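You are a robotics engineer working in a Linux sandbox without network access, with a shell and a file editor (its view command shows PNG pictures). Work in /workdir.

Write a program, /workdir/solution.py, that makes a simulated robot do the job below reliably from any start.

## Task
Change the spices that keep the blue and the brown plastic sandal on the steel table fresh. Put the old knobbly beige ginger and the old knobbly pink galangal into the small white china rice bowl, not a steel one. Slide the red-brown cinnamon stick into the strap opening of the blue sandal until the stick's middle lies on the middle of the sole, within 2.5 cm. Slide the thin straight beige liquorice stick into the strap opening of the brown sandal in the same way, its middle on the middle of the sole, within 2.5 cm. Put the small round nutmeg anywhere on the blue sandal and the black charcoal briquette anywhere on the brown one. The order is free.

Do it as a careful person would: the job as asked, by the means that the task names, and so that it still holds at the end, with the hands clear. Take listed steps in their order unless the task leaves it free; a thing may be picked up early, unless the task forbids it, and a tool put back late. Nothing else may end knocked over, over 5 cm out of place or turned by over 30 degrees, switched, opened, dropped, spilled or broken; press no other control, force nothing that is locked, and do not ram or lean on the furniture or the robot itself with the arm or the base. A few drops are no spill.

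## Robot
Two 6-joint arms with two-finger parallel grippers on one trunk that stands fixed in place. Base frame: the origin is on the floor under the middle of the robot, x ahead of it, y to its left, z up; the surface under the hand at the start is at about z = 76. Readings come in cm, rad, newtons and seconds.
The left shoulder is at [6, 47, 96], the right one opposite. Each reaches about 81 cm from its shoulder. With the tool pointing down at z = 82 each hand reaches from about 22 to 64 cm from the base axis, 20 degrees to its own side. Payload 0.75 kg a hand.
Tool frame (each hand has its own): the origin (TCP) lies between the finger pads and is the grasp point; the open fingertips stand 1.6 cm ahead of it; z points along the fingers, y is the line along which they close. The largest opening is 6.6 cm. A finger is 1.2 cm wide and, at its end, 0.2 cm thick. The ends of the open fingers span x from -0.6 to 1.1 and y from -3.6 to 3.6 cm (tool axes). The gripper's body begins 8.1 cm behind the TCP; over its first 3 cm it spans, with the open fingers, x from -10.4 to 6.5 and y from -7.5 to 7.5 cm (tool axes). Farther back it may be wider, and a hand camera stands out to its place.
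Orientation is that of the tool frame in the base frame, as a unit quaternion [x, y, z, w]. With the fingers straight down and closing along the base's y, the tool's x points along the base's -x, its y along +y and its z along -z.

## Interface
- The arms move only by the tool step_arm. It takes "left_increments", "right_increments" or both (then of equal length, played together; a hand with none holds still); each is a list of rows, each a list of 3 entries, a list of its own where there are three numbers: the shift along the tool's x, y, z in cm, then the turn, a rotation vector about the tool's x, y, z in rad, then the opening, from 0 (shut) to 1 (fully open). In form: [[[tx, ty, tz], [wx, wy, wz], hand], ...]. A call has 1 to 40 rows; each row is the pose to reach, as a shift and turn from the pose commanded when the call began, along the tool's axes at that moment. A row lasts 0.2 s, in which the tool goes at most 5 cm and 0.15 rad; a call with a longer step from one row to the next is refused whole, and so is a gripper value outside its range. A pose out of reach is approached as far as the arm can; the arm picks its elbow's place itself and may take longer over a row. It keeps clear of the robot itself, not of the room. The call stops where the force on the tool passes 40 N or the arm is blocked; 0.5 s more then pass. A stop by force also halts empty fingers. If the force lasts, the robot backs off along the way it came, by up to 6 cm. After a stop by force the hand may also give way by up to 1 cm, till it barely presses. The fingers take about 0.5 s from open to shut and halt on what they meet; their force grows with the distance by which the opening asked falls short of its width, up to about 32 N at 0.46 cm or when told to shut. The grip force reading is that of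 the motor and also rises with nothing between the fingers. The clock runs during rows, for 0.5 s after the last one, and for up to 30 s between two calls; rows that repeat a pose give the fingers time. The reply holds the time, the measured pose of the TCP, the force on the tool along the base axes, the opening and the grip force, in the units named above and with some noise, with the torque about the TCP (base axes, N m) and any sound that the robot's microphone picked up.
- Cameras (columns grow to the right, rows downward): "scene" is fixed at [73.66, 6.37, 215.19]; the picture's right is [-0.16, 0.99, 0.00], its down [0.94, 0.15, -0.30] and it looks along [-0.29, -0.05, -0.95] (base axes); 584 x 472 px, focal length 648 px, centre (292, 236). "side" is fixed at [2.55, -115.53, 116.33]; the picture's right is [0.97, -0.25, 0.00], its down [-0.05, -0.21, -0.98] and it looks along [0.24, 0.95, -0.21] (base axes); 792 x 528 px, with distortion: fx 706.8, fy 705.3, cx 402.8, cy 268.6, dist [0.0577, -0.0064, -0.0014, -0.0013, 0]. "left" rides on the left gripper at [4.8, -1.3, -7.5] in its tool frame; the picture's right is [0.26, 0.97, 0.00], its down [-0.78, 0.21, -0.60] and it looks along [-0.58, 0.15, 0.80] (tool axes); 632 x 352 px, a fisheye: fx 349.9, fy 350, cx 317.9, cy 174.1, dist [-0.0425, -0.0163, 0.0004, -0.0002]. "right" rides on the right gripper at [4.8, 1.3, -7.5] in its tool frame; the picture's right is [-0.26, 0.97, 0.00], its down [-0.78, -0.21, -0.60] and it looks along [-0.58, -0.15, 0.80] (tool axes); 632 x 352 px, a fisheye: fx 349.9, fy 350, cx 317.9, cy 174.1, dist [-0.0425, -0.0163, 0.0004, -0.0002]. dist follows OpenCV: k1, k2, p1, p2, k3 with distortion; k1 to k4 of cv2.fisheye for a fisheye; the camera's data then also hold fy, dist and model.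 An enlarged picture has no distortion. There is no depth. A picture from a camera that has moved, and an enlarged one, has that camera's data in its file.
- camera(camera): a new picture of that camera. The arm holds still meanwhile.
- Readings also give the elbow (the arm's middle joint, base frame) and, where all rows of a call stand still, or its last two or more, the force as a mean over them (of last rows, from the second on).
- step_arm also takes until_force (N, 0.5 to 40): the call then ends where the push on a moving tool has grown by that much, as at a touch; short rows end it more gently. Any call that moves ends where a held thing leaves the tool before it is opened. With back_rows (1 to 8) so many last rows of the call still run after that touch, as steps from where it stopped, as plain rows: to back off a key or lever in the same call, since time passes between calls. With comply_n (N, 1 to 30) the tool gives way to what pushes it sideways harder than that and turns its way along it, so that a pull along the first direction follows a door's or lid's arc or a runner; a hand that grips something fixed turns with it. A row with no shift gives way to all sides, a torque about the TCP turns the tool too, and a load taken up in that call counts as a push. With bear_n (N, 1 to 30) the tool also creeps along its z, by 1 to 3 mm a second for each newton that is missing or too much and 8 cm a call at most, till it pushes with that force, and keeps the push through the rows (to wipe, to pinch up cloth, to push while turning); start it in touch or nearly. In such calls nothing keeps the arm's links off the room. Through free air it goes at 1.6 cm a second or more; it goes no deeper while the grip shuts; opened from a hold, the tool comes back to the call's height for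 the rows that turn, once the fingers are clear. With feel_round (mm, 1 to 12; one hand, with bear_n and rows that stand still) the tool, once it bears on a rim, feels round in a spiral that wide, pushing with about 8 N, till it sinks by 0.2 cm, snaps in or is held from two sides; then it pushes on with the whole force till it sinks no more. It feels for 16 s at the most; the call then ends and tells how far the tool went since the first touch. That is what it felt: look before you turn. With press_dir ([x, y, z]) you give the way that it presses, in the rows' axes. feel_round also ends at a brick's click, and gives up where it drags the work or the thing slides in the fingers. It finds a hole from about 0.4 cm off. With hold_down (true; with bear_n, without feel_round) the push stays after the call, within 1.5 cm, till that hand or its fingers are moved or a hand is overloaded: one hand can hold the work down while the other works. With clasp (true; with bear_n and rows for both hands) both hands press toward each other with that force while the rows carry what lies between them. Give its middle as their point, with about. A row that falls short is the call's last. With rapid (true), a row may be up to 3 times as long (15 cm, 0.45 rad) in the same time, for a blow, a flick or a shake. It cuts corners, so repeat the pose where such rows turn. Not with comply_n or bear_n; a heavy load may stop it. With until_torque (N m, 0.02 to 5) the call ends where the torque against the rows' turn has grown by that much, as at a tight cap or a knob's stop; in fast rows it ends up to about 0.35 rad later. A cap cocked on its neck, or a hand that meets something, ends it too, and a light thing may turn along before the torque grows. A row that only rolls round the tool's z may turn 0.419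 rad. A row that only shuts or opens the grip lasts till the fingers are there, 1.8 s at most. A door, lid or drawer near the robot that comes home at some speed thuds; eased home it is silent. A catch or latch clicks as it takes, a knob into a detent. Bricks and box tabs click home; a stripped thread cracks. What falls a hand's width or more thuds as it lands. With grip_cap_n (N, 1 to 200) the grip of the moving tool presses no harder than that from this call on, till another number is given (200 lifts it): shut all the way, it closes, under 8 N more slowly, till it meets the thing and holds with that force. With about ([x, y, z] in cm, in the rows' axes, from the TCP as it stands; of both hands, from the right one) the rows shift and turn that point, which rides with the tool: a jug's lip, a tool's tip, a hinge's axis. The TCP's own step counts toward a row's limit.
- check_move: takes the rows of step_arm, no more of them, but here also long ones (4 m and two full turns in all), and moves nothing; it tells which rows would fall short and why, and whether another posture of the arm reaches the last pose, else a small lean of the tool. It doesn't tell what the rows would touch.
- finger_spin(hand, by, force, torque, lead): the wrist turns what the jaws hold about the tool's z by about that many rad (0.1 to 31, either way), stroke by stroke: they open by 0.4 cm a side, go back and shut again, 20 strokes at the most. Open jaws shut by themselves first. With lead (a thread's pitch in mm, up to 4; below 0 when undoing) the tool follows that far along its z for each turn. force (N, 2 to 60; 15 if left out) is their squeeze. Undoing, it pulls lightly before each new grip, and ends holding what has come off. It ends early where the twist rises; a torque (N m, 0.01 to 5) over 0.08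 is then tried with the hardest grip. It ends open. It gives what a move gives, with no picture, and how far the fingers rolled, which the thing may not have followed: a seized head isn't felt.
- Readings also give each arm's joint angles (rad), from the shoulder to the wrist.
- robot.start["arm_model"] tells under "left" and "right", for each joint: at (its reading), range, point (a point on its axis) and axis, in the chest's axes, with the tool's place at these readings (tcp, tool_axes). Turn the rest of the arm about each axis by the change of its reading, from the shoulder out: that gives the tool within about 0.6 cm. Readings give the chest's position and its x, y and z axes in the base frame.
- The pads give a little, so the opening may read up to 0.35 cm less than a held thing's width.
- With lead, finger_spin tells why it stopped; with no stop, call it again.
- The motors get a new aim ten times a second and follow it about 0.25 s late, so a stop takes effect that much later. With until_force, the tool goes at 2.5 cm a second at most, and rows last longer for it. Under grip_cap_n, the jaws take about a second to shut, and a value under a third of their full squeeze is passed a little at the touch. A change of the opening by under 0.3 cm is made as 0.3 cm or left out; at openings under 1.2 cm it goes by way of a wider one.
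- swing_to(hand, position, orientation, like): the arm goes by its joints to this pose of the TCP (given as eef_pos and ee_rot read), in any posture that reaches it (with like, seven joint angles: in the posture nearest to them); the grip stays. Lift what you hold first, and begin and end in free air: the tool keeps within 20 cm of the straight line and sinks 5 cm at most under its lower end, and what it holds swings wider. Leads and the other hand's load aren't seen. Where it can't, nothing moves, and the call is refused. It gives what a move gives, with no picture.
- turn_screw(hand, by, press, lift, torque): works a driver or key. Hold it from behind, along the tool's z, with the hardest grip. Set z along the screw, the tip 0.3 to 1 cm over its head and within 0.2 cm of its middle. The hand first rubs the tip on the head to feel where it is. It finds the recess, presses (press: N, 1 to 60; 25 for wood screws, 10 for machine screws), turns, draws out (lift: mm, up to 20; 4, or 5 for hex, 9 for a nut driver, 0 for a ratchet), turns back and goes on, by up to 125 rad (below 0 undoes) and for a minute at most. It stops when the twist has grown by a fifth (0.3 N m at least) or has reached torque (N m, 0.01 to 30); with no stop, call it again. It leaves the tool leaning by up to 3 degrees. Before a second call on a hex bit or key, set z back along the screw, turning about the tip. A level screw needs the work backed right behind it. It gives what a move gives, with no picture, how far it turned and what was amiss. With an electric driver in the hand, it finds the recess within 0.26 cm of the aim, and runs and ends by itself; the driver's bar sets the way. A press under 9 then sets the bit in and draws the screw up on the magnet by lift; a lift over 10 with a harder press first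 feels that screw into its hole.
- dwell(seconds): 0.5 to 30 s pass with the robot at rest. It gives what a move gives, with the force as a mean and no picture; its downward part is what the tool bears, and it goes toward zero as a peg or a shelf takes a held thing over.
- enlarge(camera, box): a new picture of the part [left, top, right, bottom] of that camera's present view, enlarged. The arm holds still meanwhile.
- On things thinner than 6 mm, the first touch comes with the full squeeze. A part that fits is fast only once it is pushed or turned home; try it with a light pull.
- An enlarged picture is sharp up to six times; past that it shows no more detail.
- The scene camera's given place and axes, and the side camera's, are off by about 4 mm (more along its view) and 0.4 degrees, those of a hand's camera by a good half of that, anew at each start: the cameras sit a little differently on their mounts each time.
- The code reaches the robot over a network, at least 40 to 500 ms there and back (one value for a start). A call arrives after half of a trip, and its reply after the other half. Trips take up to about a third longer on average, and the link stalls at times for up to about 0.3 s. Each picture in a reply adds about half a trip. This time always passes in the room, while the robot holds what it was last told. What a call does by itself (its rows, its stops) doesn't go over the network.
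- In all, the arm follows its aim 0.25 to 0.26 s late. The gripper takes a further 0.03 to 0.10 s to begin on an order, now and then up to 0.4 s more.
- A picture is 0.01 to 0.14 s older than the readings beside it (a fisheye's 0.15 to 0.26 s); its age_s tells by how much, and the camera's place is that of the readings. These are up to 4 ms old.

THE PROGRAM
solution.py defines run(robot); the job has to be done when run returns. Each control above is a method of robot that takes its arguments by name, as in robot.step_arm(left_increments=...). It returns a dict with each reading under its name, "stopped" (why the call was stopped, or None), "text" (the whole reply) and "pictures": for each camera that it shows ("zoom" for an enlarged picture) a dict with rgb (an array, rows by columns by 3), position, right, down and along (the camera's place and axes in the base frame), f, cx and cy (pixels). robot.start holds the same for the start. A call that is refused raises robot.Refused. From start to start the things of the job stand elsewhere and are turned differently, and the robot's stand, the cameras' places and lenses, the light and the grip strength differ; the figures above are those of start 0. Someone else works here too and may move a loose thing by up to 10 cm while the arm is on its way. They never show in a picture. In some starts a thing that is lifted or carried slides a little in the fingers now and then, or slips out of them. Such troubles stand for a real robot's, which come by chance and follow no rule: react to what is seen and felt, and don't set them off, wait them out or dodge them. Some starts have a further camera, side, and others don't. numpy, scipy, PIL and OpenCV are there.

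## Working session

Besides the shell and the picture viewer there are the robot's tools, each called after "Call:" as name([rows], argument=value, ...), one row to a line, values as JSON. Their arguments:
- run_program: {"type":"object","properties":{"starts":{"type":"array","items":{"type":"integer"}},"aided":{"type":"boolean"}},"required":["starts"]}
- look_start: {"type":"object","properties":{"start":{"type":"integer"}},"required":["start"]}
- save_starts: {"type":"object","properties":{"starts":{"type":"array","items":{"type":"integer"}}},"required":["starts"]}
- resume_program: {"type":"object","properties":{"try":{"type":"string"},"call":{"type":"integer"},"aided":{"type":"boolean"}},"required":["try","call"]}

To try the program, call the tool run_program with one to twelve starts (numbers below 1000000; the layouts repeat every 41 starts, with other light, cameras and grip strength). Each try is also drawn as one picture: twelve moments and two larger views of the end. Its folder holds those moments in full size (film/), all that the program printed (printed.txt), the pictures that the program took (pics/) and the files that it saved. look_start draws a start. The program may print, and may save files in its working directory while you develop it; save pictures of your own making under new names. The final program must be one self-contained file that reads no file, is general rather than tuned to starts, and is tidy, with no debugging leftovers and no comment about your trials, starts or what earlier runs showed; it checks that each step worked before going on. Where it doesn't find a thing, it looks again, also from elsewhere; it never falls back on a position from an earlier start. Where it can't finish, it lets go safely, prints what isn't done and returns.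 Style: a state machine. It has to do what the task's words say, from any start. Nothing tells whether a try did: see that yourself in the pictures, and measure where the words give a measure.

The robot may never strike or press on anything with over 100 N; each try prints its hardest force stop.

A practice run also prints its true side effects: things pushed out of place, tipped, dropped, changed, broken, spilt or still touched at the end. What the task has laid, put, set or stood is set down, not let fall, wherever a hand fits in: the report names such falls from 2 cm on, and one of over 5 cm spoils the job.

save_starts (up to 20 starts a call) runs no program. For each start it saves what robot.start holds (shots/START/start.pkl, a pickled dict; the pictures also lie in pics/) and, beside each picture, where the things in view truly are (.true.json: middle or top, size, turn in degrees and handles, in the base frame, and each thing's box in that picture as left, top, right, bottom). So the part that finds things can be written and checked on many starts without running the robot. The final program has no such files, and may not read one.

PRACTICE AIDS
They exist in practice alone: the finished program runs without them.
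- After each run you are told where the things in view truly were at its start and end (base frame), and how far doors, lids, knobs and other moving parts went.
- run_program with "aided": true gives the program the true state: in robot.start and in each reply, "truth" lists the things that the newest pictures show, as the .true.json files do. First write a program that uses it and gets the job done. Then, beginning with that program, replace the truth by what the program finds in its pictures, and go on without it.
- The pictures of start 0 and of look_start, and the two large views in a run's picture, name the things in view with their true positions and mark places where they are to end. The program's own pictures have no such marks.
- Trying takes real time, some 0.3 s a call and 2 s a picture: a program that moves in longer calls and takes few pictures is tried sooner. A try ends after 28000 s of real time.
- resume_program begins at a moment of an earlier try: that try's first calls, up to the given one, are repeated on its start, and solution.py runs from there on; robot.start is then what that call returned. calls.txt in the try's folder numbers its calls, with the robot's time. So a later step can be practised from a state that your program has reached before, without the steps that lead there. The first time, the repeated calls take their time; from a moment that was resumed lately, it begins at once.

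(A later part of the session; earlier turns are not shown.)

```bash
cd /workdir && cat src/p2_space.py src/p3_plan.py
```

```text
# ------------------------------------------------------------------------------------------------
# Free space
# ------------------------------------------------------------------------------------------------

WHEEL_HEIGHT, WHEEL_RADIUS = TABLE + 28.5, 17.0

# Parts of the machines, in x and y from the wheel's middle or the shaver's spindle, z above the table.
# Boxes: two corners.  Rods: two ends and a radius.  Discs: middle, axis, radius, half thickness.
PRESS = {"boxes": [((-15, 1.7, 0), (9.5, 23.7, 1.7)), ((-5.2, 4.2, 0), (5.2, 21.4, 36)),
                   ((-26.5, 8.2, 23.5), (30, 17.2, 27.3)), ((-16, 8.5, 0), (-5, 17, 11.5))],
         "rods": [((0, 0, 11.5), (0, -6.1, 11.5), 1.4), ((-5, 5, 14), (-18, 8.7, 24), 0.6),
                  ((-5, 20.5, 14), (-18, 16.7, 24), 0.6)],
         "discs": [((0, 0, 28.5), 1, 18.0, 1.1)]}
SHAVER = {"boxes": [((-12, -10.8, 0), (12, 10.8, 1.7)), ((-1.5, -13, 37), (9, 8, 44)),
                    ((-11, -70, 0), (25, -20, 32))],
          "rods": [((0, 0, 30), (0, 0, 48), 1.3), ((-3, 0, 47), (3, 0, 47), 3.0),
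                   ((6.5, 9.3, 0), (6.5, 9.3, 17), 1.7), ((6.5, 9.3, 17), (6.5, 6.5, 24), 1.7),
                   ((6.5, 6.5, 24), (6.5, 6.5, 42), 1.9), ((6.5, -8, 0), (6.5, -8, 42), 3.0),
                   ((0, -13, 29), (0, -22, 29), 2.0)],
          "discs": [((-1.5, 0, 7), 2, 8.8, 2.0), ((-1.5, 0, 3.5), 2, 7.3, 1.5), ((0, 0, 19.1), 2, 5.7, 3.6),
                    ((0, 0, 30.5), 2, 4.2, 1.0), ((0, -13.4, 40), 1, 13.0, 1.3)]}
PLATFORM = ((-30, -62, -10), (18, 62, 7.5))
SHAVER_FROM_WHEEL, TABLE_EDGE_FROM_WHEEL = np.array([-3.0, -59.3]), 35.5


def outside(*gaps):
    """Signed distance from a shape whose extent along each of its axes is passed by these gaps."""
    widest = gaps[0]
    for gap in gaps[1:]:
        widest = np.maximum(widest, gap)
    return np.sqrt(sum(np.maximum(gap, 0) ** 2 for gap in gaps)) + np.minimum(widest, 0)


def segment_distance(coords, a, b):
    a, line = np.asarray(a, float), np.subtract(b, a)
    share = np.clip(sum((c - s) * d for c, s, d in zip(coords, a, line)) / max(line @ line, 1e-9), 0, 1)
    return np.sqrt(sum((c - s - share * d) ** 2 for c, s, d in zip(coords, a, line)))


def sandal_frame(sandal, x, y):
    c, s = np.cos(sandal.yaw), np.sin(sandal.yaw)
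    return c * (x - sandal.x) + s * (y - sandal.y), c * (y - sandal.y) - s * (x - sandal.x)


def sole_gap(sandal, x, y):
    """How far a point lies outside the sole's outline; below zero on the sole."""
    along, across = sandal_frame(sandal, x, y)
    return np.maximum(np.abs(along) - 12.75, np.abs(across) - np.interp(along, *HALF_SOLE[:-2].T))


class Space:
    """A grid of the distance to the nearest obstacle; table and soles are reckoned apart."""

    ORIGIN, SIZE, STEP, RANGE = np.array([4.0, -82.0, TABLE - 1]), (84, 160, 62), 0.7, 8.0

    def __init__(self, grid=None):
        shape = tuple(int(s / self.STEP) for s in self.SIZE)
        self.grid = np.full(shape, self.RANGE, np.float32) if grid is None else grid.copy()
        self.sandals = []

    def stamp(self, low, high, distance, margin=0.0):
        first = np.maximum(((np.asarray(low) - self.RANGE - self.ORIGIN) / self.STEP).astype(int), 0)
        last = np.minimum(((np.asarray(high) + self.RANGE - self.ORIGIN) / self.STEP).astype(int) + 1,
                          self.grid.shape)
        if np.all(last > first):
            coords = np.ix_(*[(o + self.STEP * np.arange(a, b)).astype(np.float32)
                              for o, a, b in zip(self.ORIGIN, first, last)])
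            part = self.grid[tuple(slice(a, b) for a, b in zip(first, last))]
            np.minimum(part, distance(*coords) - margin, out=part, casting="unsafe")

    def add_box(self, low, high, margin):
        self.stamp(low, high, lambda *c: outside(*[np.maximum(a - v, v - b) for v, a, b in zip(c, low, high)]),
                   margin)

    def add_rod(self, a, b, radius, margin=0.0):
        self.stamp(np.minimum(a, b) - radius, np.maximum(a, b) + radius,
                   lambda *c: segment_distance(c, a, b) - radius, margin)

    def add_disc(self, centre, axis, radius, half, margin):
        def distance(*coords):
            offs = [v - c for v, c in zip(coords, centre)]
            along = offs.pop(axis)
            return outside(np.hypot(*offs) - radius, np.abs(along) - half)
        extent = np.where(np.arange(3) == axis, half, radius)
        self.stamp(centre - extent, centre + extent, distance, margin)

    def add_machine(self, parts, xy, margin=0.6):
        base = np.array([xy[0], xy[1], TABLE])
        for low, high in parts.get("boxes", ()):
            self.add_box(base + low, base + high, margin)
        for a, b, radius in parts.get("rods", ()):
            self.add_rod(base + a, base + b, radius, margin)
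        for centre, axis, radius, half in parts.get("discs", ()):
            self.add_disc(base + centre, axis, radius, half, margin)

    def add_thing(self, thing):
        base = np.array([thing.x, thing.y, TABLE])
        if thing.name in SANDALS:
            def strap(x, y, z):
                along, across = sandal_frame(thing, x, y)
                arch = outside(np.abs(across) - 2.3, z - (SOLE + STRAP_HEIGHT - 2.5)) - 2.5
                return outside(arch, np.maximum(STRAP_FROM - along, along - STRAP_TO))
            self.stamp(base - (9, 9, 0), base + (9, 9, 6), strap, 0.1)
            self.sandals.append(thing)
        elif thing.name == "bowl":
            def wall(x, y, z):
                coords = np.hypot(x - thing.x, y - thing.y), z - TABLE
                return np.min([segment_distance(coords, a, b) for a, b in zip(BOWL_WALL, BOWL_WALL[1:])], 0)
            self.stamp(base - (5.4, 5.4, 0), base + (5.4, 5.4, 5.6), wall, 0.25)
        elif thing.upright:
            self.add_disc(thing.centre, 2, 2.0, 4.5, 0.5)
        else:
            balls = thing.balls()
            reach = balls[-1, 0] * thing.axis
            self.add_rod(thing.centre - reach, thing.centre + reach, balls[0, 3], 0.1)

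    def add_arm(self, arm, q):
        centres, radii = arm.balls(q[None], FULL_OPENING)
        for centre, radius in zip(centres[0], radii):
            if radius > 1:
                self.add_rod(centre, centre, radius, 2.0)
        self.add_rod(arm.shoulder, arm.frames(q)[2], 4.0, 2.0)

    def distance(self, points):
        index = np.moveaxis((points - self.ORIGIN) / self.STEP, -1, 0)
        return ndimage.map_coordinates(self.grid, index, order=1, mode="nearest")

    def sole_distance(self, points):
        x, y, z = np.moveaxis(points, -1, 0)
        return np.min([outside(sole_gap(s, x, y), z - SOLE) for s in self.sandals]
                      + [np.full(x.shape, self.RANGE)], 0)

    def clearance(self, arm, q, opening, load=None, floor=None):
        """The least room round the arm; finger tips and load may touch what is no higher than floor."""
        points, radii = arm.balls(np.atleast_2d(q), opening, load)
        table, soles = points[..., 2] - TABLE, self.sole_distance(points)
        if floor is not None:
            low = arm.TIPS + (0 if load is None else len(load))
            table[:, :low] = self.RANGE
            if floor > TABLE + 1:
                soles[:, :low] = self.RANGE
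        room = (np.minimum(self.distance(points), np.minimum(table, soles)) - radii).min(1)
        return np.minimum(room, 3 * arm.self_clearance(np.atleast_2d(q)))


# ------------------------------------------------------------------------------------------------
# Ways through free space
# ------------------------------------------------------------------------------------------------

JOINT_SWEEP = np.array([55, 55, 40, 20, 20, 11])  # about how far the hand goes for 1 rad of each joint
TRAVEL_HEIGHT = TABLE + 16


def joint_line(a, b, step=1.2):
    return np.linspace(a, b, int(norm((b - a) * JOINT_SWEEP) / step) + 2)


class Wayfinder:
    """Finds a way in joint space: up, across and down if that is free, else by two random trees."""

    def __init__(self, space, arm, opening, load=None):
        self.arm = arm
        self.room = lambda q: space.clearance(arm, q, opening, load)
        self.rng = np.random.default_rng(0)

    def rise(self, q):
        """Joint angles that take the hand from q toward the travel height, as far as it is free."""
        pos, rot = self.arm.pose(q)
        best, best_gain = q[None], 0.0
        inward = (self.arm.shoulder - pos) * (1, 1, 0) / norm((self.arm.shoulder - pos)[:2])
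        for way in (UP, UP - rot[:, 2], UP + inward, -rot[:, 2], 0.5 * UP + inward):
            points = pos + np.arange(13)[:, None] * way / norm(way)
            qs, ok = self.arm.solve(points, rot)
            room = self.room(qs)
            ok &= (room >= np.minimum(room[0] - 0.1, 2.5)) & (points[:, 2] <= TRAVEL_HEIGHT + 1)
            ok[1:] &= np.abs(np.diff(qs, axis=0)).max(1) < 0.3
            ok[0] = True
            count = len(ok) if ok.all() else int(np.argmin(ok))
            gain = points[count - 1, 2] - pos[2] + 2 * (min(room[count - 1], 3) - min(room[0], 3))
            gain += 4 * (self.arm.strain(qs[0]) - self.arm.strain(qs[:count]).mean())
            if gain > best_gain + 0.5:
                best, best_gain = np.vstack([q, qs[1:count]]), gain
        return best

    def find(self, start, goal):
        """Joint angles from start to goal in small steps, or None."""
        out, back = self.rise(start), self.rise(goal)
        for margin, rounds in ((3.0, 150), (1.8, 300), (0.7, 600)):
            middle = self.connect(out[-1], back[-1], margin, rounds)
            if middle is not None:
                corners = np.vstack([out[:-1], middle, back[-2::-1]]) if len(back) > 1 \
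                    else np.vstack([out[:-1], middle])
                return np.vstack([start] + [joint_line(a, b, 0.5)[1:] for a, b in zip(corners, corners[1:])])
        return None

    def connect(self, start, goal, margin, rounds):
        ends = np.array([start, goal])
        end_room = self.room(ends) - 0.15
        end_pos = self.arm.pose(ends)[0]
        lowest = min(end_pos[:, 2].min(), TRAVEL_HEIGHT) - (3.5 - margin) * 2

        def free(a, b):
            """The part of the line from a toward b that is free."""
            qs = joint_line(a, b)
            away = norm((qs[:, None] - ends) * JOINT_SWEEP)
            need = np.minimum(margin, (end_room + 0.1 * np.maximum(away - 2, 0)).min(1))
            ok = (self.room(qs) >= need) & (self.arm.pose(qs)[0][:, 2] >= lowest)
            return qs if ok.all() else qs[:max(int(np.argmin(ok)) - 1, 0)]

        def joined(a, b):
            part = free(a, b)
            return len(part) > 0 and np.allclose(part[-1], b)

        if joined(start, goal):
            return ends
        low = np.maximum(ends.min(0) - (0.3, 0.7, 0.2, 0.6, 0.5, 1.0), self.arm.low)
        high = np.minimum(ends.max(0) + (0.3, 0.1, 0.8, 0.6, 0.5, 1.0), self.arm.high)
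        low[2] = max(low[2], 0.9)
        high[2] = max(high[2], 1.4)
        trees = [([start], [0]), ([goal], [0])]
        for count in range(rounds):
            aim = self.rng.uniform(low, high)
            for second, (nodes, parents) in enumerate(trees[::1 if count % 2 else -1]):
                near = int(np.argmin(norm((np.array(nodes) - aim) * JOINT_SWEEP)))
                part = free(nodes[near], aim)
                if len(part) < 2:
                    break
                nodes.append(part[-1])
                parents.append(near)
                if second and np.allclose(part[-1], aim):
                    return self.shorten(self.branch(*trees[0])[::-1] + self.branch(*trees[1])[1:], joined)
                aim = part[-1]
        return None

    @staticmethod
    def branch(nodes, parents):
        index = [len(nodes) - 1]
        while index[-1]:
            index.append(parents[index[-1]])
        return [nodes[i] for i in index]

    def shorten(self, corners, joined):
        path = np.vstack([corners[0]] + [joint_line(a, b, 4.0)[1:] for a, b in zip(corners, corners[1:])])
        for _ in range(60):
            i, j = np.sort(self.rng.integers(len(path), size=2))
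            if j > i + 1 and joined(path[i], path[j]):
                path = np.vstack([path[:i], joint_line(path[i], path[j], 4.0), path[j + 1:]])
        return path


# ------------------------------------------------------------------------------------------------
# Grasps and places
# ------------------------------------------------------------------------------------------------

class Batch:
    """A dataclass of arrays with one row for each candidate."""

    def take(self, index):
        return replace(self, **{k: v[index] for k, v in vars(self).items() if isinstance(v, np.ndarray)})


@dataclass
class Grasps(Batch):
    """Tool poses in the frame of the thing as it lies in the hand.

    On the table that frame is the thing's own, turned by `spin`; the shutting fingers turn it further
    by `skew` about `anchor`.  `way_out` leads from the grasp to where the hand hovers."""
    spin: np.ndarray
    skew: np.ndarray
    anchor: np.ndarray
    pos: np.ndarray
    rot: np.ndarray
    way_out: np.ndarray
    opening: np.ndarray
    cost: np.ndarray

    def route(self, thing):
        """TCP points (..., 3, 3) and tool axes from the grasp on this thing out to the hover."""
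        heading = turn(2, thing.yaw + self.spin + self.skew)
        pos = thing.centre + apply(turn(2, thing.yaw + self.spin), self.anchor) + apply(heading, self.pos - self.anchor)
        points = pos[..., None, :] + apply(heading[..., None, :, :], self.way_out)
        return points, np.broadcast_to((heading @ self.rot)[..., None, :, :], points.shape + (3,))

    def load(self, thing):
        """The thing's spheres in the tool frame, for a single grasp."""
        balls = thing.balls()
        return np.column_stack([(balls[:, :3] - self.pos) @ self.rot, balls[:, 3]])


@dataclass
class Places(Batch):
    """Poses in which a thing may be let go: its middle, its axes and the height of what bears it.

    A stick comes in along `slide`, from where its nose is still clear of the strap, and may start
    with its nose raised by `nose_up`."""
    pos: np.ndarray
    rot: np.ndarray
    cost: np.ndarray
    floor: float
    slide: np.ndarray = None
    nose_up: np.ndarray = None

    def route(self, thing, grasp):
        """TCP points and tool axes from the place out to the hover, for a single grasp."""
        rot = self.rot @ grasp.rot
        pos = self.pos + apply(self.rot, grasp.pos)
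        sunk = self.floor + tip_depth(rot, release_opening(thing)) - 0.25 - pos[..., 2]
        pos = pos + np.maximum(sunk, 0)[..., None] * UP
        if self.slide is None:
            points = pos[..., None, :] + way_out(rot, 1.5 if thing.name not in ROOTS else 2.5)
            return points, np.broadcast_to(rot[..., None, :, :], points.shape + (3,))
        across = np.cross(self.slide, UP)
        raised = Rotation.from_rotvec(across * (self.nose_up / norm(across))[..., None]).as_matrix()
        grip = apply(self.rot, grasp.anchor - grasp.pos)
        start = pos + grip - apply(raised, grip) - self.slide
        return (np.stack([pos, pos + 0.6 * UP, start + 0.8 * UP, start + 5 * UP], -2),
                np.stack([rot, rot, raised @ rot, raised @ rot], -3))


def way_out(rot, lift, level=0.0):
    """Offsets of the TCP: none, up by lift, then back along the tool (or level, as that goes to 1)."""
    back = -rot[..., 2] * (1 - np.multiply.outer(level, 0.8 * UP))
    up = np.broadcast_to(np.multiply.outer(lift, UP), back.shape)
    return np.stack([0 * up, up, up + 4.5 * back / norm(back)[..., None]], -2)


def tip_depth(rot, opening):
    """How far the lowest corner of the finger tips lies under the TCP."""
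    down = -rot[..., 2, :]
    return (down[..., 0] * FINGER_MIDDLE + 0.6 * np.abs(down[..., 0]) + down[..., 2] * FINGER_TIP
            + (opening / 2 + 0.2) * np.abs(down[..., 1]))


def release_opening(thing):
    return min(thing.shape.width + (2.2 if thing.name in ROOTS else 1.5), FULL_OPENING)


def sample(wide, count, *ranges):
    """Values for some parameters, each given as (usual values, widest range or list of values)."""
    if not wide:
        return combinations(*[usual for usual, _ in ranges])
    rng = np.random.default_rng(1)
    return np.array([rng.choice(span, count) if isinstance(span, list) else rng.uniform(*span, count)
                     for _, span in ranges], float)


def grasps_for(thing, wide):
    """The usual grasps of a thing, or a wide choice for tight spots."""
    s, rad, count = thing.shape, np.radians, 40000
    none, half_turns = ((0,), [0]), ((0, 180), [0, 180])
    any_turn, openings = (range(0, 360, 15), (0, 360)), (s.openings, (s.openings[1] - 0.4, FULL_OPENING))
    if thing.name in STICKS:
        end = -s.length / 2
        ranges = (half_turns, none, half_turns, (range(-50, 51, 10), list(range(-50, 51, 4))), ((0, -8, 8), [0, -8, 8]),
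                  (s.openings, list(s.openings)), ((end + 1.3,), [end + 1.3, end + 1.0]), none)
        depth, gap, least_bite, count = 1.25, 0.0, 0.18, 3000
    elif thing.upright:
        ranges = (any_turn, none, none, (range(-70, 71, 10), (-88, 88)), ((0,), (-12, 12)),
                  openings, none, ((2.6,), (0, 3)))
        depth, gap, least_bite = 0.3, 0.0, -np.inf
    elif thing.name == "nutmeg":
        ranges = (any_turn, none, none, (range(-40, 41, 10), (-55, 55)), ((0, -8, 8), (-15, 15)),
                  (s.openings, (3.2, 4.8)), none, none)
        depth, gap, least_bite = 0.7, 0.1, 0.3
    else:
        ranges = (half_turns, ((0, -12, 12, -24, 24), (-48, 48)), none, (range(-60, 61, 10), (-72, 72)),
                  ((0, -8, 8), (-18, 18)), openings, ((0,), (1.2 - s.length / 2, s.length / 2 - 1.2)), none)
        depth, gap, least_bite = 0.7, 0.15, 0.3
    spin, skew, flip, pitch, roll, opening, along, height, low = sample(wide, count, *ranges, ((0,), [0, 0, 1]))
    spin, skew, flip, pitch, roll = rad([spin, skew, flip, pitch, roll])
    anchor = np.stack([along, 0 * along, height], 1)
    rot = turn(0, roll) @ turn(1, pitch) @ FINGERS_DOWN @ turn(2, flip)
    pos = anchor - apply(rot, (FINGER_MIDDLE, 0, depth))
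    sunk = gap + tip_depth(rot, opening) - pos[:, 2] - s.height / 2
    pos += ((sunk if thing.name in STICKS else np.maximum(sunk, 0)) / np.cos(roll))[:, None] * turn(0, roll)[..., 2]
    flat = turn(0, -roll)
    bite = tip_depth(flat @ rot, 0 * opening) - apply(flat, pos)[:, 2]
    pads = np.array([(FINGER_MIDDLE + side * (0.6 + 0.36 * back), y, FINGER_TIP - back)
                     for side in (-1, 0, 1) for y in (-0.5, 0.5) for back in (0, 1, 2, 3)])
    pads = pads * np.stack([np.ones_like(opening), opening, np.ones_like(opening)], 1)[:, None]
    pads = anchor[:, None] + apply(turn(2, skew)[:, None], (pos - anchor)[:, None] + apply(rot[:, None], pads))
    balls = thing.balls()
    play = segment_distance(np.moveaxis(pads, -1, 0), balls[0, :3], balls[-1, :3]).min(1) - balls[0, 3]
    cost = 1.2 * pitch ** 2 + 20 * roll ** 2 + 4 * skew ** 2 + 0.3 * (flip > 0) + 0.3 * low
    cost += 2.5 * np.maximum(min(1.4, (s.openings[0] - 2 * balls[0, 3]) / 2) - play, 0) ** 2
    cost += 0.6 * np.maximum(s.openings[0] - opening, 0) / (s.openings[0] - s.openings[1])
    if thing.name in STICKS:
        cost += 2 * (1.3 - s.length / 2 - along)
    elif thing.upright:
        cost += 0.5 * np.abs(wrap(spin, np.pi / 3)) + 0.3 * np.abs(height - 2.6)
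    else:
        cost += 0.5 * along ** 2 + 0.5 * wrap(spin, np.pi) ** 2
    grasps = Grasps(spin, skew, anchor, pos, rot, way_out(rot, 1.5 - low, low), opening, cost)
    return grasps.take((bite >= least_bite) & (play > 0.25))


def places_for(thing, things, wide):
    """The poses that put a thing where the task wants it."""
    s, goal, rad = thing.shape, things[GOAL[thing.name]], np.radians
    if thing.name in ROOTS:
        yaw, roll, pitch = rad(combinations(range(0, 360, 15), (0, -20, 20), (0, -15, 15)))
        others = [things[n] for n in ROOTS if n != thing.name and n in things and in_bowl(things[n], goal)]
        height = TABLE + (4.7 if others else 3.0) + 2.5 * np.abs(pitch)
        pos = np.column_stack([np.tile(goal.xy, (len(yaw), 1)), height])
        return Places(pos, turn(2, yaw) @ turn(0, roll) @ turn(1, pitch), 3 * roll ** 2 + 10 * pitch ** 2, TABLE)
    if thing.name in STICKS:
        along, yaw, roll, nose_up, gap = sample(
            wide, 3000, ((0, -0.6), (-1.5, 0)), ((0, -10, 10), (-24, 24)), (range(-36, 37, 12), (-56, 56)),
            ((0,), (0, 11)), ((1.6,), (0.6, 1.6)))
        yaw, roll, nose_up = rad([yaw, roll, nose_up])
        pos = np.append(goal.xy, SOLE + s.height / 2) + along[:, None] * goal.axis
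        slide = (along + s.length / 2 - STRAP_FROM + gap)[:, None] * goal.axis
        cost = 1.6 * along ** 2 + 14 * yaw ** 2 + 4 * roll ** 2 + 20 * nose_up ** 2 + (1.6 - gap) ** 2
        return Places(pos, turn(2, goal.yaw + yaw) @ turn(0, roll), cost, SOLE, slide, nose_up)
    if thing.fallen:
        spots = [(-8.6, 0, 0, goal.yaw + rad(a)) for a in (90, 270, 70, 250, 110, 290)]
    else:
        spots = [(-8.4, 0, 0), (-7.4, 0, 0.4), (9.8, 0, 2.0 if thing.upright else 1.0)]
        if not thing.upright:
            spots += [(-6.2, 0, 0.6), (-4, 2.2, 1.5), (-4, -2.2, 1.5)]
        spots = [(*spot, rad(a)) for spot in spots for a in range(0, 360, 5 if wide else 15)]
    along, across, cost, yaw = np.array(spots).T
    pos = np.array([(*goal.to_world(a, b), SOLE + s.height / 2) for a, b in zip(along, across)])
    return Places(pos, turn(2, yaw), cost, SOLE)


def in_bowl(thing, bowl):
    return norm(thing.xy - bowl.xy) < 3.6


@dataclass
class Plan:
    """One carry: which arm takes the thing how, and where it lets go."""
    arm: Arm
    grasp: Grasps
    place: Places
    cost: float
    is_stop: bool = False


class Planner:
    """Chooses arm, grasp and place for a thing, with a stop on the table where one carry will not do."""

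    STOP_COST, EASY = 4.0, 3.5

    def __init__(self, arms, spaces, things, table_edge):
        self.arms, self.spaces, self.things, self.table_edge = arms, spaces, things, table_edge

    def route_cost(self, arm, route, opening, floor, cost, limit, load=None, loaded_from=0):
        """Adds the cost of each route to `cost`; infinite where out of reach, not free or over the limit."""
        q, ok = arm.solve(*route)
        cost = cost + arm.strain(q).max(1)
        alive = np.flatnonzero(ok.all(1) & (np.abs(np.diff(q, axis=1)).max((1, 2)) < 0.7) & (cost < limit))
        room, opening = np.full(len(q), np.inf), np.broadcast_to(opening, len(q))
        for i in range(q.shape[1]):
            if len(alive):
                room[alive] = np.minimum(room[alive], self.spaces[arm.name].clearance(
                    arm, q[alive, i], opening[alive], load if i >= loaded_from else None, floor))
                alive = alive[room[alive] > 0]
        out = np.full(len(q), np.inf)
        out[alive] = cost[alive] + 1.6 * np.maximum(1.8 - room[alive], 0) ** 2
        return out

    def best_place(self, arm, thing, grasp, places, limit=np.inf):
        """Cost and pose of the best of these places for one grasp."""
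        places = places.take(places.cost < limit)
        if not len(places.cost):
            return np.inf, None
        route = places.route(thing, grasp)
        tilt = 0.5 * (1 + route[1][:, 0, 2, 2])
        loaded_from = 3 if places.slide is not None else 2 if thing.name in ROOTS else 0
        cost = self.route_cost(arm, route, release_opening(thing), places.floor, places.cost + tilt, limit,
                               grasp.load(thing), loaded_from)
        index = int(np.argmin(cost))
        return cost[index], places.take(index)

    def direct(self, thing, places, wide, limit=np.inf):
        """The cheapest single carry under the limit, or None."""
        best, grasps = None, grasps_for(thing, wide)
        for arm in self.arms:
            if norm(places.pos[:, :2] - arm.shoulder[:2]).min() > arm.upper + arm.fore + arm.hand:
                continue
            costs = self.route_cost(arm, grasps.route(thing), grasps.opening, thing.floor, grasps.cost, limit)
            tried = []
            for index in np.argsort(costs):
                grasp = grasps.take(index)
                if costs[index] >= limit or len(tried) > 80:
                    break
                key = np.append(grasp.rot[2], 0.1 * grasp.anchor)
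                if any(norm(key - other) < 0.025 for other in tried):
                    continue
                tried.append(key)
                cost, place = self.best_place(arm, thing, grasp, places, limit - costs[index])
                if costs[index] + cost < limit:
                    limit = costs[index] + cost
                    best = Plan(arm, grasp, place, limit)
        return best

    def to_goal(self, thing, limit=np.inf):
        best = self.direct(thing, places_for(thing, self.things, False), False, limit)
        if best is None or best.cost > self.EASY:
            best = self.direct(thing, places_for(thing, self.things, True), True,
                               best.cost if best else limit) or best
        return best

    def free_spots(self, thing):
        """Points of bare table, the roomiest and those nearest to both shoulders first."""
        x, y = combinations(np.arange(self.table_edge + 6, 56, 1.5), np.arange(-30, 31, 1.5))
        points = np.column_stack([x, y, np.full(len(x), TABLE + 1.5)])
        room = np.min([np.minimum(s.distance(points), s.sole_distance(points)) for s in self.spaces.values()], 0)
        far = np.max([norm(points - arm.shoulder) for arm in self.arms], 0)
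        cost = np.where(room > 4.0, np.maximum(7 - room, 0) ** 2 + 0.5 * np.maximum(far - 58, 0), np.inf)
        spots = []
        for index in np.argsort(cost):
            if np.isfinite(cost[index]) and all(norm(points[index, :2] - s) > 5 for s in spots):
                spots.append(points[index, :2])
        return [s for s in spots if norm(s - thing.xy) > 3][:4]

    def stops(self, thing):
        """Places on the table, each costed with the carry from there to the goal."""
        rows = []
        for spot in self.free_spots(thing):
            for yaw in np.radians((0, 45, 90, 135) if thing.shape.length > 5 else (0,)):
                stop = replace(thing, x=spot[0], y=spot[1], yaw=yaw, floor=TABLE)
                onward = self.direct(stop, places_for(stop, self.things, False), False)
                if onward is None and yaw == 0:
                    onward = self.to_goal(stop)
                if onward:
                    turns = np.radians(np.arange(0, 360, 180 if thing.shape.length > 5 else 15))
                    rows += [(*stop.centre, yaw + t, onward.cost + self.STOP_COST) for t in turns]
        rows = np.array(rows).reshape(-1, 5)
        return Places(rows[:, :3], turn(2, rows[:, 3]), rows[:, 4], TABLE)

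    def plan(self, thing, may_stop=True):
        best = self.to_goal(thing)
        if may_stop and (best is None or best.cost > self.STOP_COST + 1):
            stops = self.stops(thing)
            for wide in (False, True):
                if len(stops.cost) and (best is None or best.cost > self.STOP_COST + wide * self.EASY):
                    first = self.direct(thing, stops, wide, best.cost if best else np.inf)
                    best = replace(first, is_stop=True) if first else best
        return best
```

```bash
cd /workdir && cat src/p4_hand.py src/p7_job.py
```

```text
# ------------------------------------------------------------------------------------------------
# Moving a hand
# ------------------------------------------------------------------------------------------------

class Interrupted(Exception):
    """A move did not end as planned: something was in the way, or the load left the fingers."""


class Hand:
    """Moves one arm along joint paths.

    The joints are soft and have friction, so each is commanded beyond its aim by a lead, which is
    learnt from the readings for either direction.  `arm` and `offset` correct the readings by what
    the hand's camera has shown; commands go by the uncorrected arm."""

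    LEAD = np.radians([[-0.15, -2.6, -0.88, -0.2, -0.3, -0.22], [0.15, -0.24, 0.05, 0.2, 0.15, 0.22]])
    STRETCHED = 0.85  # the elbow's reading below which the arm is nearly straight

    def __init__(self, robot, name):
        self.robot, self.name = robot, name
        self.nominal = Arm(name, robot.start)
        self.correct(np.zeros(6), np.zeros(3))
        self.read(robot.start)
        self.command, self.learnt = self.reading, np.zeros((2, 6))
        self.opening = FULL_OPENING
        self.trail = [self.reading]

    def corrected_arm(self, offset, shift):
        arm = copy.copy(self.nominal)
        arm.shoulder, arm.low, arm.high = arm.shoulder + shift, arm.low + offset, arm.high + offset
        return arm

    def correct(self, offset, shift):
        self.offset, self.arm = offset, self.corrected_arm(offset, shift)

    def read(self, reply):
        self.reading = np.array(reply[f"{self.name}_joint angles"])[JOINTS]
        self.width = reply[f"{self.name}_gripper_width"]

    @property
    def q(self):
        return self.reading + self.offset

    @property
    def pose(self):
        return self.arm.pose(self.q)

    def leads(self, reading):
        """The leads at which each joint begins to turn backward and forward; the shoulder's grow with its load."""
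        pos, _, elbow, wrist = self.nominal.frames(reading)
        lever = norm((0.25 * elbow + 0.55 * wrist + 0.2 * pos - self.nominal.shoulder)[:2])
        return np.sort(self.LEAD * (1, 0.12 + lever / 45.5, 1, 1, 1, 1) + self.learnt, axis=0)

    def send(self, commands, **options):
        """Plays one row for each set of commanded joint angles."""
        origin, axes = self.nominal.pose(self.command)
        pos, rot = self.nominal.pose(commands)
        rows = [[shift.tolist(), twist.tolist(), float(self.opening / FULL_OPENING)]
                for shift, twist in zip((pos - origin) @ axes, rotvec(axes.T @ rot))]
        try:
            reply = self.robot.step_arm(**{f"{self.name}_increments": rows}, **options)
        except self.robot.Refused as refusal:
            raise Interrupted(f"move refused: {refusal}") from refusal
        self.read(reply)
        self.command = self.reading if reply["stopped"] else commands[-1]
        if reply["stopped"]:
            raise Interrupted(reply["stopped"])

    def align(self):
        """Sends the arm to where it already is, so that its commanded pose is known exactly."""
        command = self.reading + self.leads(self.reading).mean(0)
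        pos, rot = self.nominal.pose(command)
        try:
            self.read(self.robot.swing_to(hand=self.name, position=pos.tolist(), like=np.insert(command, 2, 0).tolist(),
                                          orientation=Rotation.from_matrix(rot).as_quat().tolist()))
            self.command = command
        except self.robot.Refused as refusal:
            print(f"the {self.name} arm keeps its commanded pose: {refusal}")

    def follow(self, path, pace=0.7, touching=False):
        """Goes through the joint angles of `path`; pace, one value or one for each, is in cm a row."""
        corners = np.vstack([self.reading, np.atleast_2d(path) - self.offset])
        lines = [joint_line(a, b, 0.25)[1:] for a, b in zip(corners, corners[1:])]
        aims = np.vstack(lines)
        paces = np.repeat(np.broadcast_to(pace, len(lines)), [len(line) for line in lines])
        stalls = 0
        while True:
            try:
                self.play(aims, paces)
                break
            except Interrupted as reason:
                reached = np.argmin(norm((aims - self.reading) * JOINT_SWEEP))
                self.trail.extend(aims[:reached])
                aims, paces = aims[reached:], np.maximum(paces[reached:], 1.3)
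                stalls = stalls + 1 if reached < 2 else 0
                if stalls > 3 or not self.is_friction(reason):
                    raise
        self.trail.extend(aims)
        if not touching:
            moved = aims[-1] - np.vstack([corners[0], aims])[-5:][0]
            share = np.where([moved < 0, moved > 0], 0.7, 0.25) * (np.abs(moved) > 0.003)
            self.learnt = np.clip(self.learnt + share * (aims[-1] - self.reading), -0.015, 0.015)

    def is_friction(self, reason):
        """Near full stretch the joints' friction alone can read as a force that stops the arm."""
        return "force" in str(reason) and self.reading[2] < self.STRETCHED

    def play(self, aims, paces):
        """Adds the leads to the aims and sends them as evenly paced rows."""
        commands, before = [self.command], self.reading
        lead = np.clip(self.command - before, *self.leads(before))
        for aim in aims:
            lead, before = np.clip(lead + 12 * (aim - before), *self.leads(aim)), aim
            commands.append(aim + lead)
        commands = np.array(commands)
        clock = np.append(0, np.cumsum(self.lengths(commands) / paces + 1e-6))
        ticks = np.append(np.linspace(0, clock[-1], int(clock[-1]) + 2)[1:], clock[-1])
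        rows = np.column_stack([np.interp(ticks, clock, column) for column in commands.T])
        for part in np.array_split(rows, (len(rows) + 39) // 40):
            self.send(part)

    def lengths(self, q):
        """The length of each step of a joint path: the tool's shift, or its turn at 32 cm a rad."""
        pos, rot = self.nominal.pose(q)
        turned = norm(rotvec(np.swapaxes(rot[:-1], 1, 2) @ rot[1:]))
        return np.max([norm(np.diff(pos, axis=0)), 32 * turned, 25 * np.abs(np.diff(q, axis=0)).max(1)], 0)

    def miss(self, q):
        """How far the finger tips are from where these joint angles would put them."""
        (pos, rot), (aim_pos, aim_rot) = self.pose, self.arm.pose(q)
        return norm(pos - aim_pos) + 4 * norm(rotvec(rot.T @ aim_rot))

    def settle(self, q, tolerance=0.25):
        for _ in range(3):
            if self.miss(q) > tolerance:
                self.follow(q)
        if self.miss(q) > tolerance + 1.0:
            raise Interrupted("the hand does not get to its aim")

    def line(self, points, rots):
        """Joint angles for straight moves of the tool through these poses."""
        path = [self.arm.solve(points[0], rots[0])[0][None]]
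        for a, b, first, last in zip(points, points[1:], rots, rots[1:]):
            shares = np.linspace(0, 1, int(norm(b - a) / 0.7) + 2)[1:, None]
            turns = Rotation.from_rotvec(shares * rotvec(first.T @ last)).as_matrix()
            path.append(self.arm.solve(a + shares * (b - a), first @ turns)[0])
        return np.vstack(path)

    def touch_down(self, pos, rot, beyond):
        """Sinks to a pose and up to `beyond` cm further in small steps; at a touch it stops and eases off."""
        for count, height in enumerate(np.arange(0.25, -beyond - 0.01, -0.25)):
            before = self.pose[0][2]
            self.follow(self.arm.solve(pos + height * UP, rot)[0], 0.5, touching=True)
            now = self.pose[0][2]
            if now - pos[2] - height > 0.4 or (count and before - now < 0.1 and now - pos[2] - height > 0.12):
                self.follow(self.arm.solve(self.pose[0] + 0.08 * UP, self.pose[1])[0], touching=True)
                return True
        return False

    def grip(self, opening, rows, **options):
        self.opening = min(opening, FULL_OPENING)
        try:
            self.send(np.tile(self.command, (rows, 1)), **options)
        except Interrupted as reason:
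            if "force" not in str(reason):
                raise
            self.send(np.tile(self.command, (rows, 1)), **options)

    def open(self, opening):
        self.grip(opening, 2)

    def shut(self, force):
        self.grip(0.0, 4, grip_cap_n=force)


# ------------------------------------------------------------------------------------------------
# The state machine
# ------------------------------------------------------------------------------------------------

class State(enum.Enum):
    START = enum.auto()
    SURVEY = enum.auto()
    CALIBRATE = enum.auto()
    CHOOSE = enum.auto()
    APPROACH = enum.auto()
    AIM = enum.auto()
    GRASP = enum.auto()
    CARRY = enum.auto()
    CHECK_GOAL = enum.auto()
    PLACE = enum.auto()
    RECOVER = enum.auto()
    WITHDRAW = enum.auto()
    FINISHED = enum.auto()


def in_place(thing, things):
    """Whether a thing lies where the task wants it, with some margin for the cameras' errors."""
    goal = things.get(GOAL[thing.name])
    if goal is None:
        return False
    if thing.name in ROOTS:
        return in_bowl(thing, goal)
    if thing.name in STICKS:
        along, across = goal.to_local(thing.xy)
        nose = along + thing.shape.length / 2 * abs(thing.axis @ goal.axis)
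        return np.hypot(along, across) < 2.1 and nose > STRAP_FROM + 0.4
    return sole_gap(goal, thing.x, thing.y) < -0.8


class Job:
    """Each state is a method of the same name that does its step, checks it and names the next state."""

    TRIES = 6
    BEFORE = {"liquorice": ("galangal",), "cinnamon": ("ginger",), "nutmeg": ("ginger", "cinnamon"),
              "charcoal": ("galangal", "liquorice")}

    def __init__(self, robot):
        self.hands = {name: Hand(robot, name) for name in ("left", "right")}
        self.eyes = Eyes(robot, self.hands)
        self.things, self.tries = {}, dict.fromkeys(GOAL, 0)
        self.machines = self.plan = self.name = self.hand = None
        self.calibrated = False

    def run(self):
        state = State.START
        while state is not State.FINISHED:
            try:
                state = getattr(self, state.name.lower())()
            except Interrupted as reason:
                print(f"{state.name.lower()} interrupted: {reason}")
                state = State.RECOVER
        undone = self.undone()
        print("not done: " + ", ".join(undone) if undone else "all six things are in place")

    # What the states share

    @property
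    def thing(self):
        return self.things[self.name]

    def undone(self):
        return [n for n in GOAL if n not in self.things or not in_place(self.things[n], self.things)]

    def map_machines(self):
        self.machines = Space()
        self.machines.add_machine(PRESS, self.eyes.wheel)
        self.machines.add_machine(SHAVER, self.eyes.wheel + SHAVER_FROM_WHEEL)
        self.machines.add_machine({"boxes": [PLATFORM]}, (0, 0))

    def space(self, hand, without=None, parked=True):
        """The free space of one hand; the other one is parked or stays where it is."""
        space = Space(self.machines.grid)
        other, = (h for h in self.hands.values() if h is not hand)
        space.add_arm(other.arm, self.park_angles(other) if parked else other.q)
        bowl = self.things.get("bowl")
        for name, thing in self.things.items():
            if name != without and not (name in ROOTS and bowl and in_bowl(thing, bowl)):
                space.add_thing(thing)
        return space

    def planner(self, name, hands):
        return Planner([h.arm for h in hands], {h.name: self.space(h, name) for h in hands}, self.things,
                       self.eyes.wheel[0] - TABLE_EDGE_FROM_WHEEL)

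    @staticmethod
    def park_angles(hand):
        side = -hand.arm.sign
        return hand.arm.solve(np.array([24, 43 * side, 103.0]), turn(2, side * np.radians(60)) @ FINGERS_DOWN)[0]

    def travel(self, hand, goal, space, load=None):
        """Moves through free space, the slower the less room there is.  Tells whether there was a way."""
        opening = hand.width if load is not None else hand.opening
        path = Wayfinder(space, hand.arm, opening, load).find(hand.q, goal)
        if path is not None:
            room = ndimage.minimum_filter1d(space.clearance(hand.arm, path, opening, load), 9)
            hand.follow(path, np.clip(0.7 + 0.7 * room, 0.8, 3.5 if load is None else 2.6))
        return path is not None

    def park(self, hand, parked=True):
        goal = self.park_angles(hand)
        if hand.miss(goal) > 3 and not self.travel(hand, goal, self.space(hand, None, parked)):
            hand.follow(np.array(hand.trail[::-1]) + hand.offset, 1.2)
        hand.trail = [hand.reading]

    def holds(self):
        return 0.45 * self.thing.shape.width < self.hand.width < self.plan.grasp.opening - 0.15

    # The states

    def start(self):
        """Finds the machines and takes both hands out of the scene camera's view."""
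        self.eyes.find_machines()
        self.map_machines()
        for hand in self.hands.values():
            self.hand = hand
            hand.align()
            self.park(hand, parked=False)
        return State.SURVEY

    def survey(self):
        """Finds all things with the scene camera."""
        self.things = self.eyes.survey(self.things)
        return State.CHOOSE if self.calibrated else State.CALIBRATE

    def calibrate(self):
        """Shows the things to each hand's camera, to learn where that hand truly is."""
        self.calibrated = True
        middle = self.eyes.wheel[1] - 27
        for hand in self.hands.values():
            self.hand, side, space = hand, -hand.arm.sign, self.space(hand)
            for pos, yaw in (((27, middle + 4 * side, 99), -5 * side), ((33, middle + 12 * side, 97), -50 * side)):
                q, ok = hand.arm.solve(np.array(pos, float), turn(2, np.radians(yaw)) @ FINGERS_DOWN)
                if ok and space.clearance(hand.arm, q, FULL_OPENING)[0] > 2 and self.travel(hand, q, space):
                    self.eyes.calibrate(hand, self.things)
            self.park(hand)
        return State.CHOOSE

    def choose(self):
        """Plans the next carry."""
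        undone = self.undone()
        waiting = [n for n in undone if self.tries[n] < self.TRIES]
        for name in waiting:
            if any(n in waiting for n in self.BEFORE.get(name, ())):
                continue
            self.tries[name] += 1
            self.plan = self.planner(name, self.hands.values()).plan(self.things[name])
            if self.plan:
                self.name, self.hand = name, self.hands[self.plan.arm.name]
                return State.APPROACH
            self.tries[name] = self.TRIES
            return State.CHOOSE
        return State.FINISHED

    def approach(self):
        """Takes the open hand to where it hovers before the grasp."""
        hand = self.hand
        hover = hand.line(*self.plan.grasp.route(self.thing))[-1]
        hand.opening = self.plan.grasp.opening
        if not self.travel(hand, hover, self.space(hand, self.name)):
            return State.WITHDRAW
        hand.settle(hover, 0.4)
        return State.AIM

    def aim(self):
        """Finds the thing with the hand's camera."""
        seen = self.eyes.look(self.hand, self.thing, self.things)
        if seen is None or norm(seen.xy - self.thing.xy) > 1.5:
            return State.WITHDRAW
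        self.things[self.name] = seen
        return State.GRASP

    def grasp(self):
        """Goes down round the thing, shuts the fingers and lifts it."""
        hand, thing = self.hand, self.thing
        points, rots = self.plan.grasp.route(thing)
        self.descend(points, rots, 0.75 if self.name in STICKS else 0.0)
        hand.shut(thing.shape.squeeze)
        if not self.holds():
            hand.open(self.plan.grasp.opening)
            hand.follow(hand.line(points, rots))
            return State.WITHDRAW
        hand.follow(hand.line(points, rots), 0.8)
        return State.CARRY if self.holds() else State.RECOVER

    def descend(self, points, rots, press):
        """Follows a route from its hover to its first pose and presses on by so many cm."""
        hand = self.hand
        near = points[0] + 0.6 * (points[1] - points[0]) / norm(points[1] - points[0])
        path = hand.line(np.vstack([near, points[1:]]), rots)[::-1]
        hand.follow(path, 0.9)
        hand.settle(path[-1])
        hand.touch_down(points[0], rots[0], press)

    def carry(self):
        """Takes the thing to where the hand hovers before setting it down."""
        hand = self.hand
        hover = hand.line(*self.plan.place.route(self.thing, self.plan.grasp))[-1]
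        if not self.travel(hand, hover, self.space(hand, self.name), self.plan.grasp.load(self.thing)):
            return State.RECOVER
        hand.settle(hover, 0.4)
        return State.CHECK_GOAL if self.holds() else State.RECOVER

    def check_goal(self):
        """Looks whether the bowl or sandal is still where it was."""
        if not self.plan.is_stop:
            self.eyes.look(self.hand, self.things[GOAL[self.name]], self.things)
        return State.PLACE

    def place(self):
        """Sets the thing down, or slides it in, lets go and leaves."""
        hand, thing, place = self.hand, self.thing, self.plan.place
        points, rots = place.route(thing, self.plan.grasp)
        into_bowl = self.name in ROOTS and not self.plan.is_stop
        self.descend(points, rots, 0.0 if into_bowl else 0.75)
        hand.open(max(release_opening(thing), hand.width + 1.2))
        self.things[self.name] = replace(thing, x=place.pos[0], y=place.pos[1], floor=place.floor,
                                         yaw=np.arctan2(place.rot[1, 0], place.rot[0, 0]))
        hand.follow(hand.line(points, rots), 0.8)
        self.eyes.look(hand, self.thing, self.things)
        return State.WITHDRAW

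    def recover(self):
        """Lets go after a step that failed."""
        self.hand.open(max(self.hand.width + 1.5, 3.0))
        return State.WITHDRAW

    def withdraw(self):
        self.park(self.hand)
        self.hand.align()
        return State.SURVEY


def run(robot):
    Job(robot).run()
```

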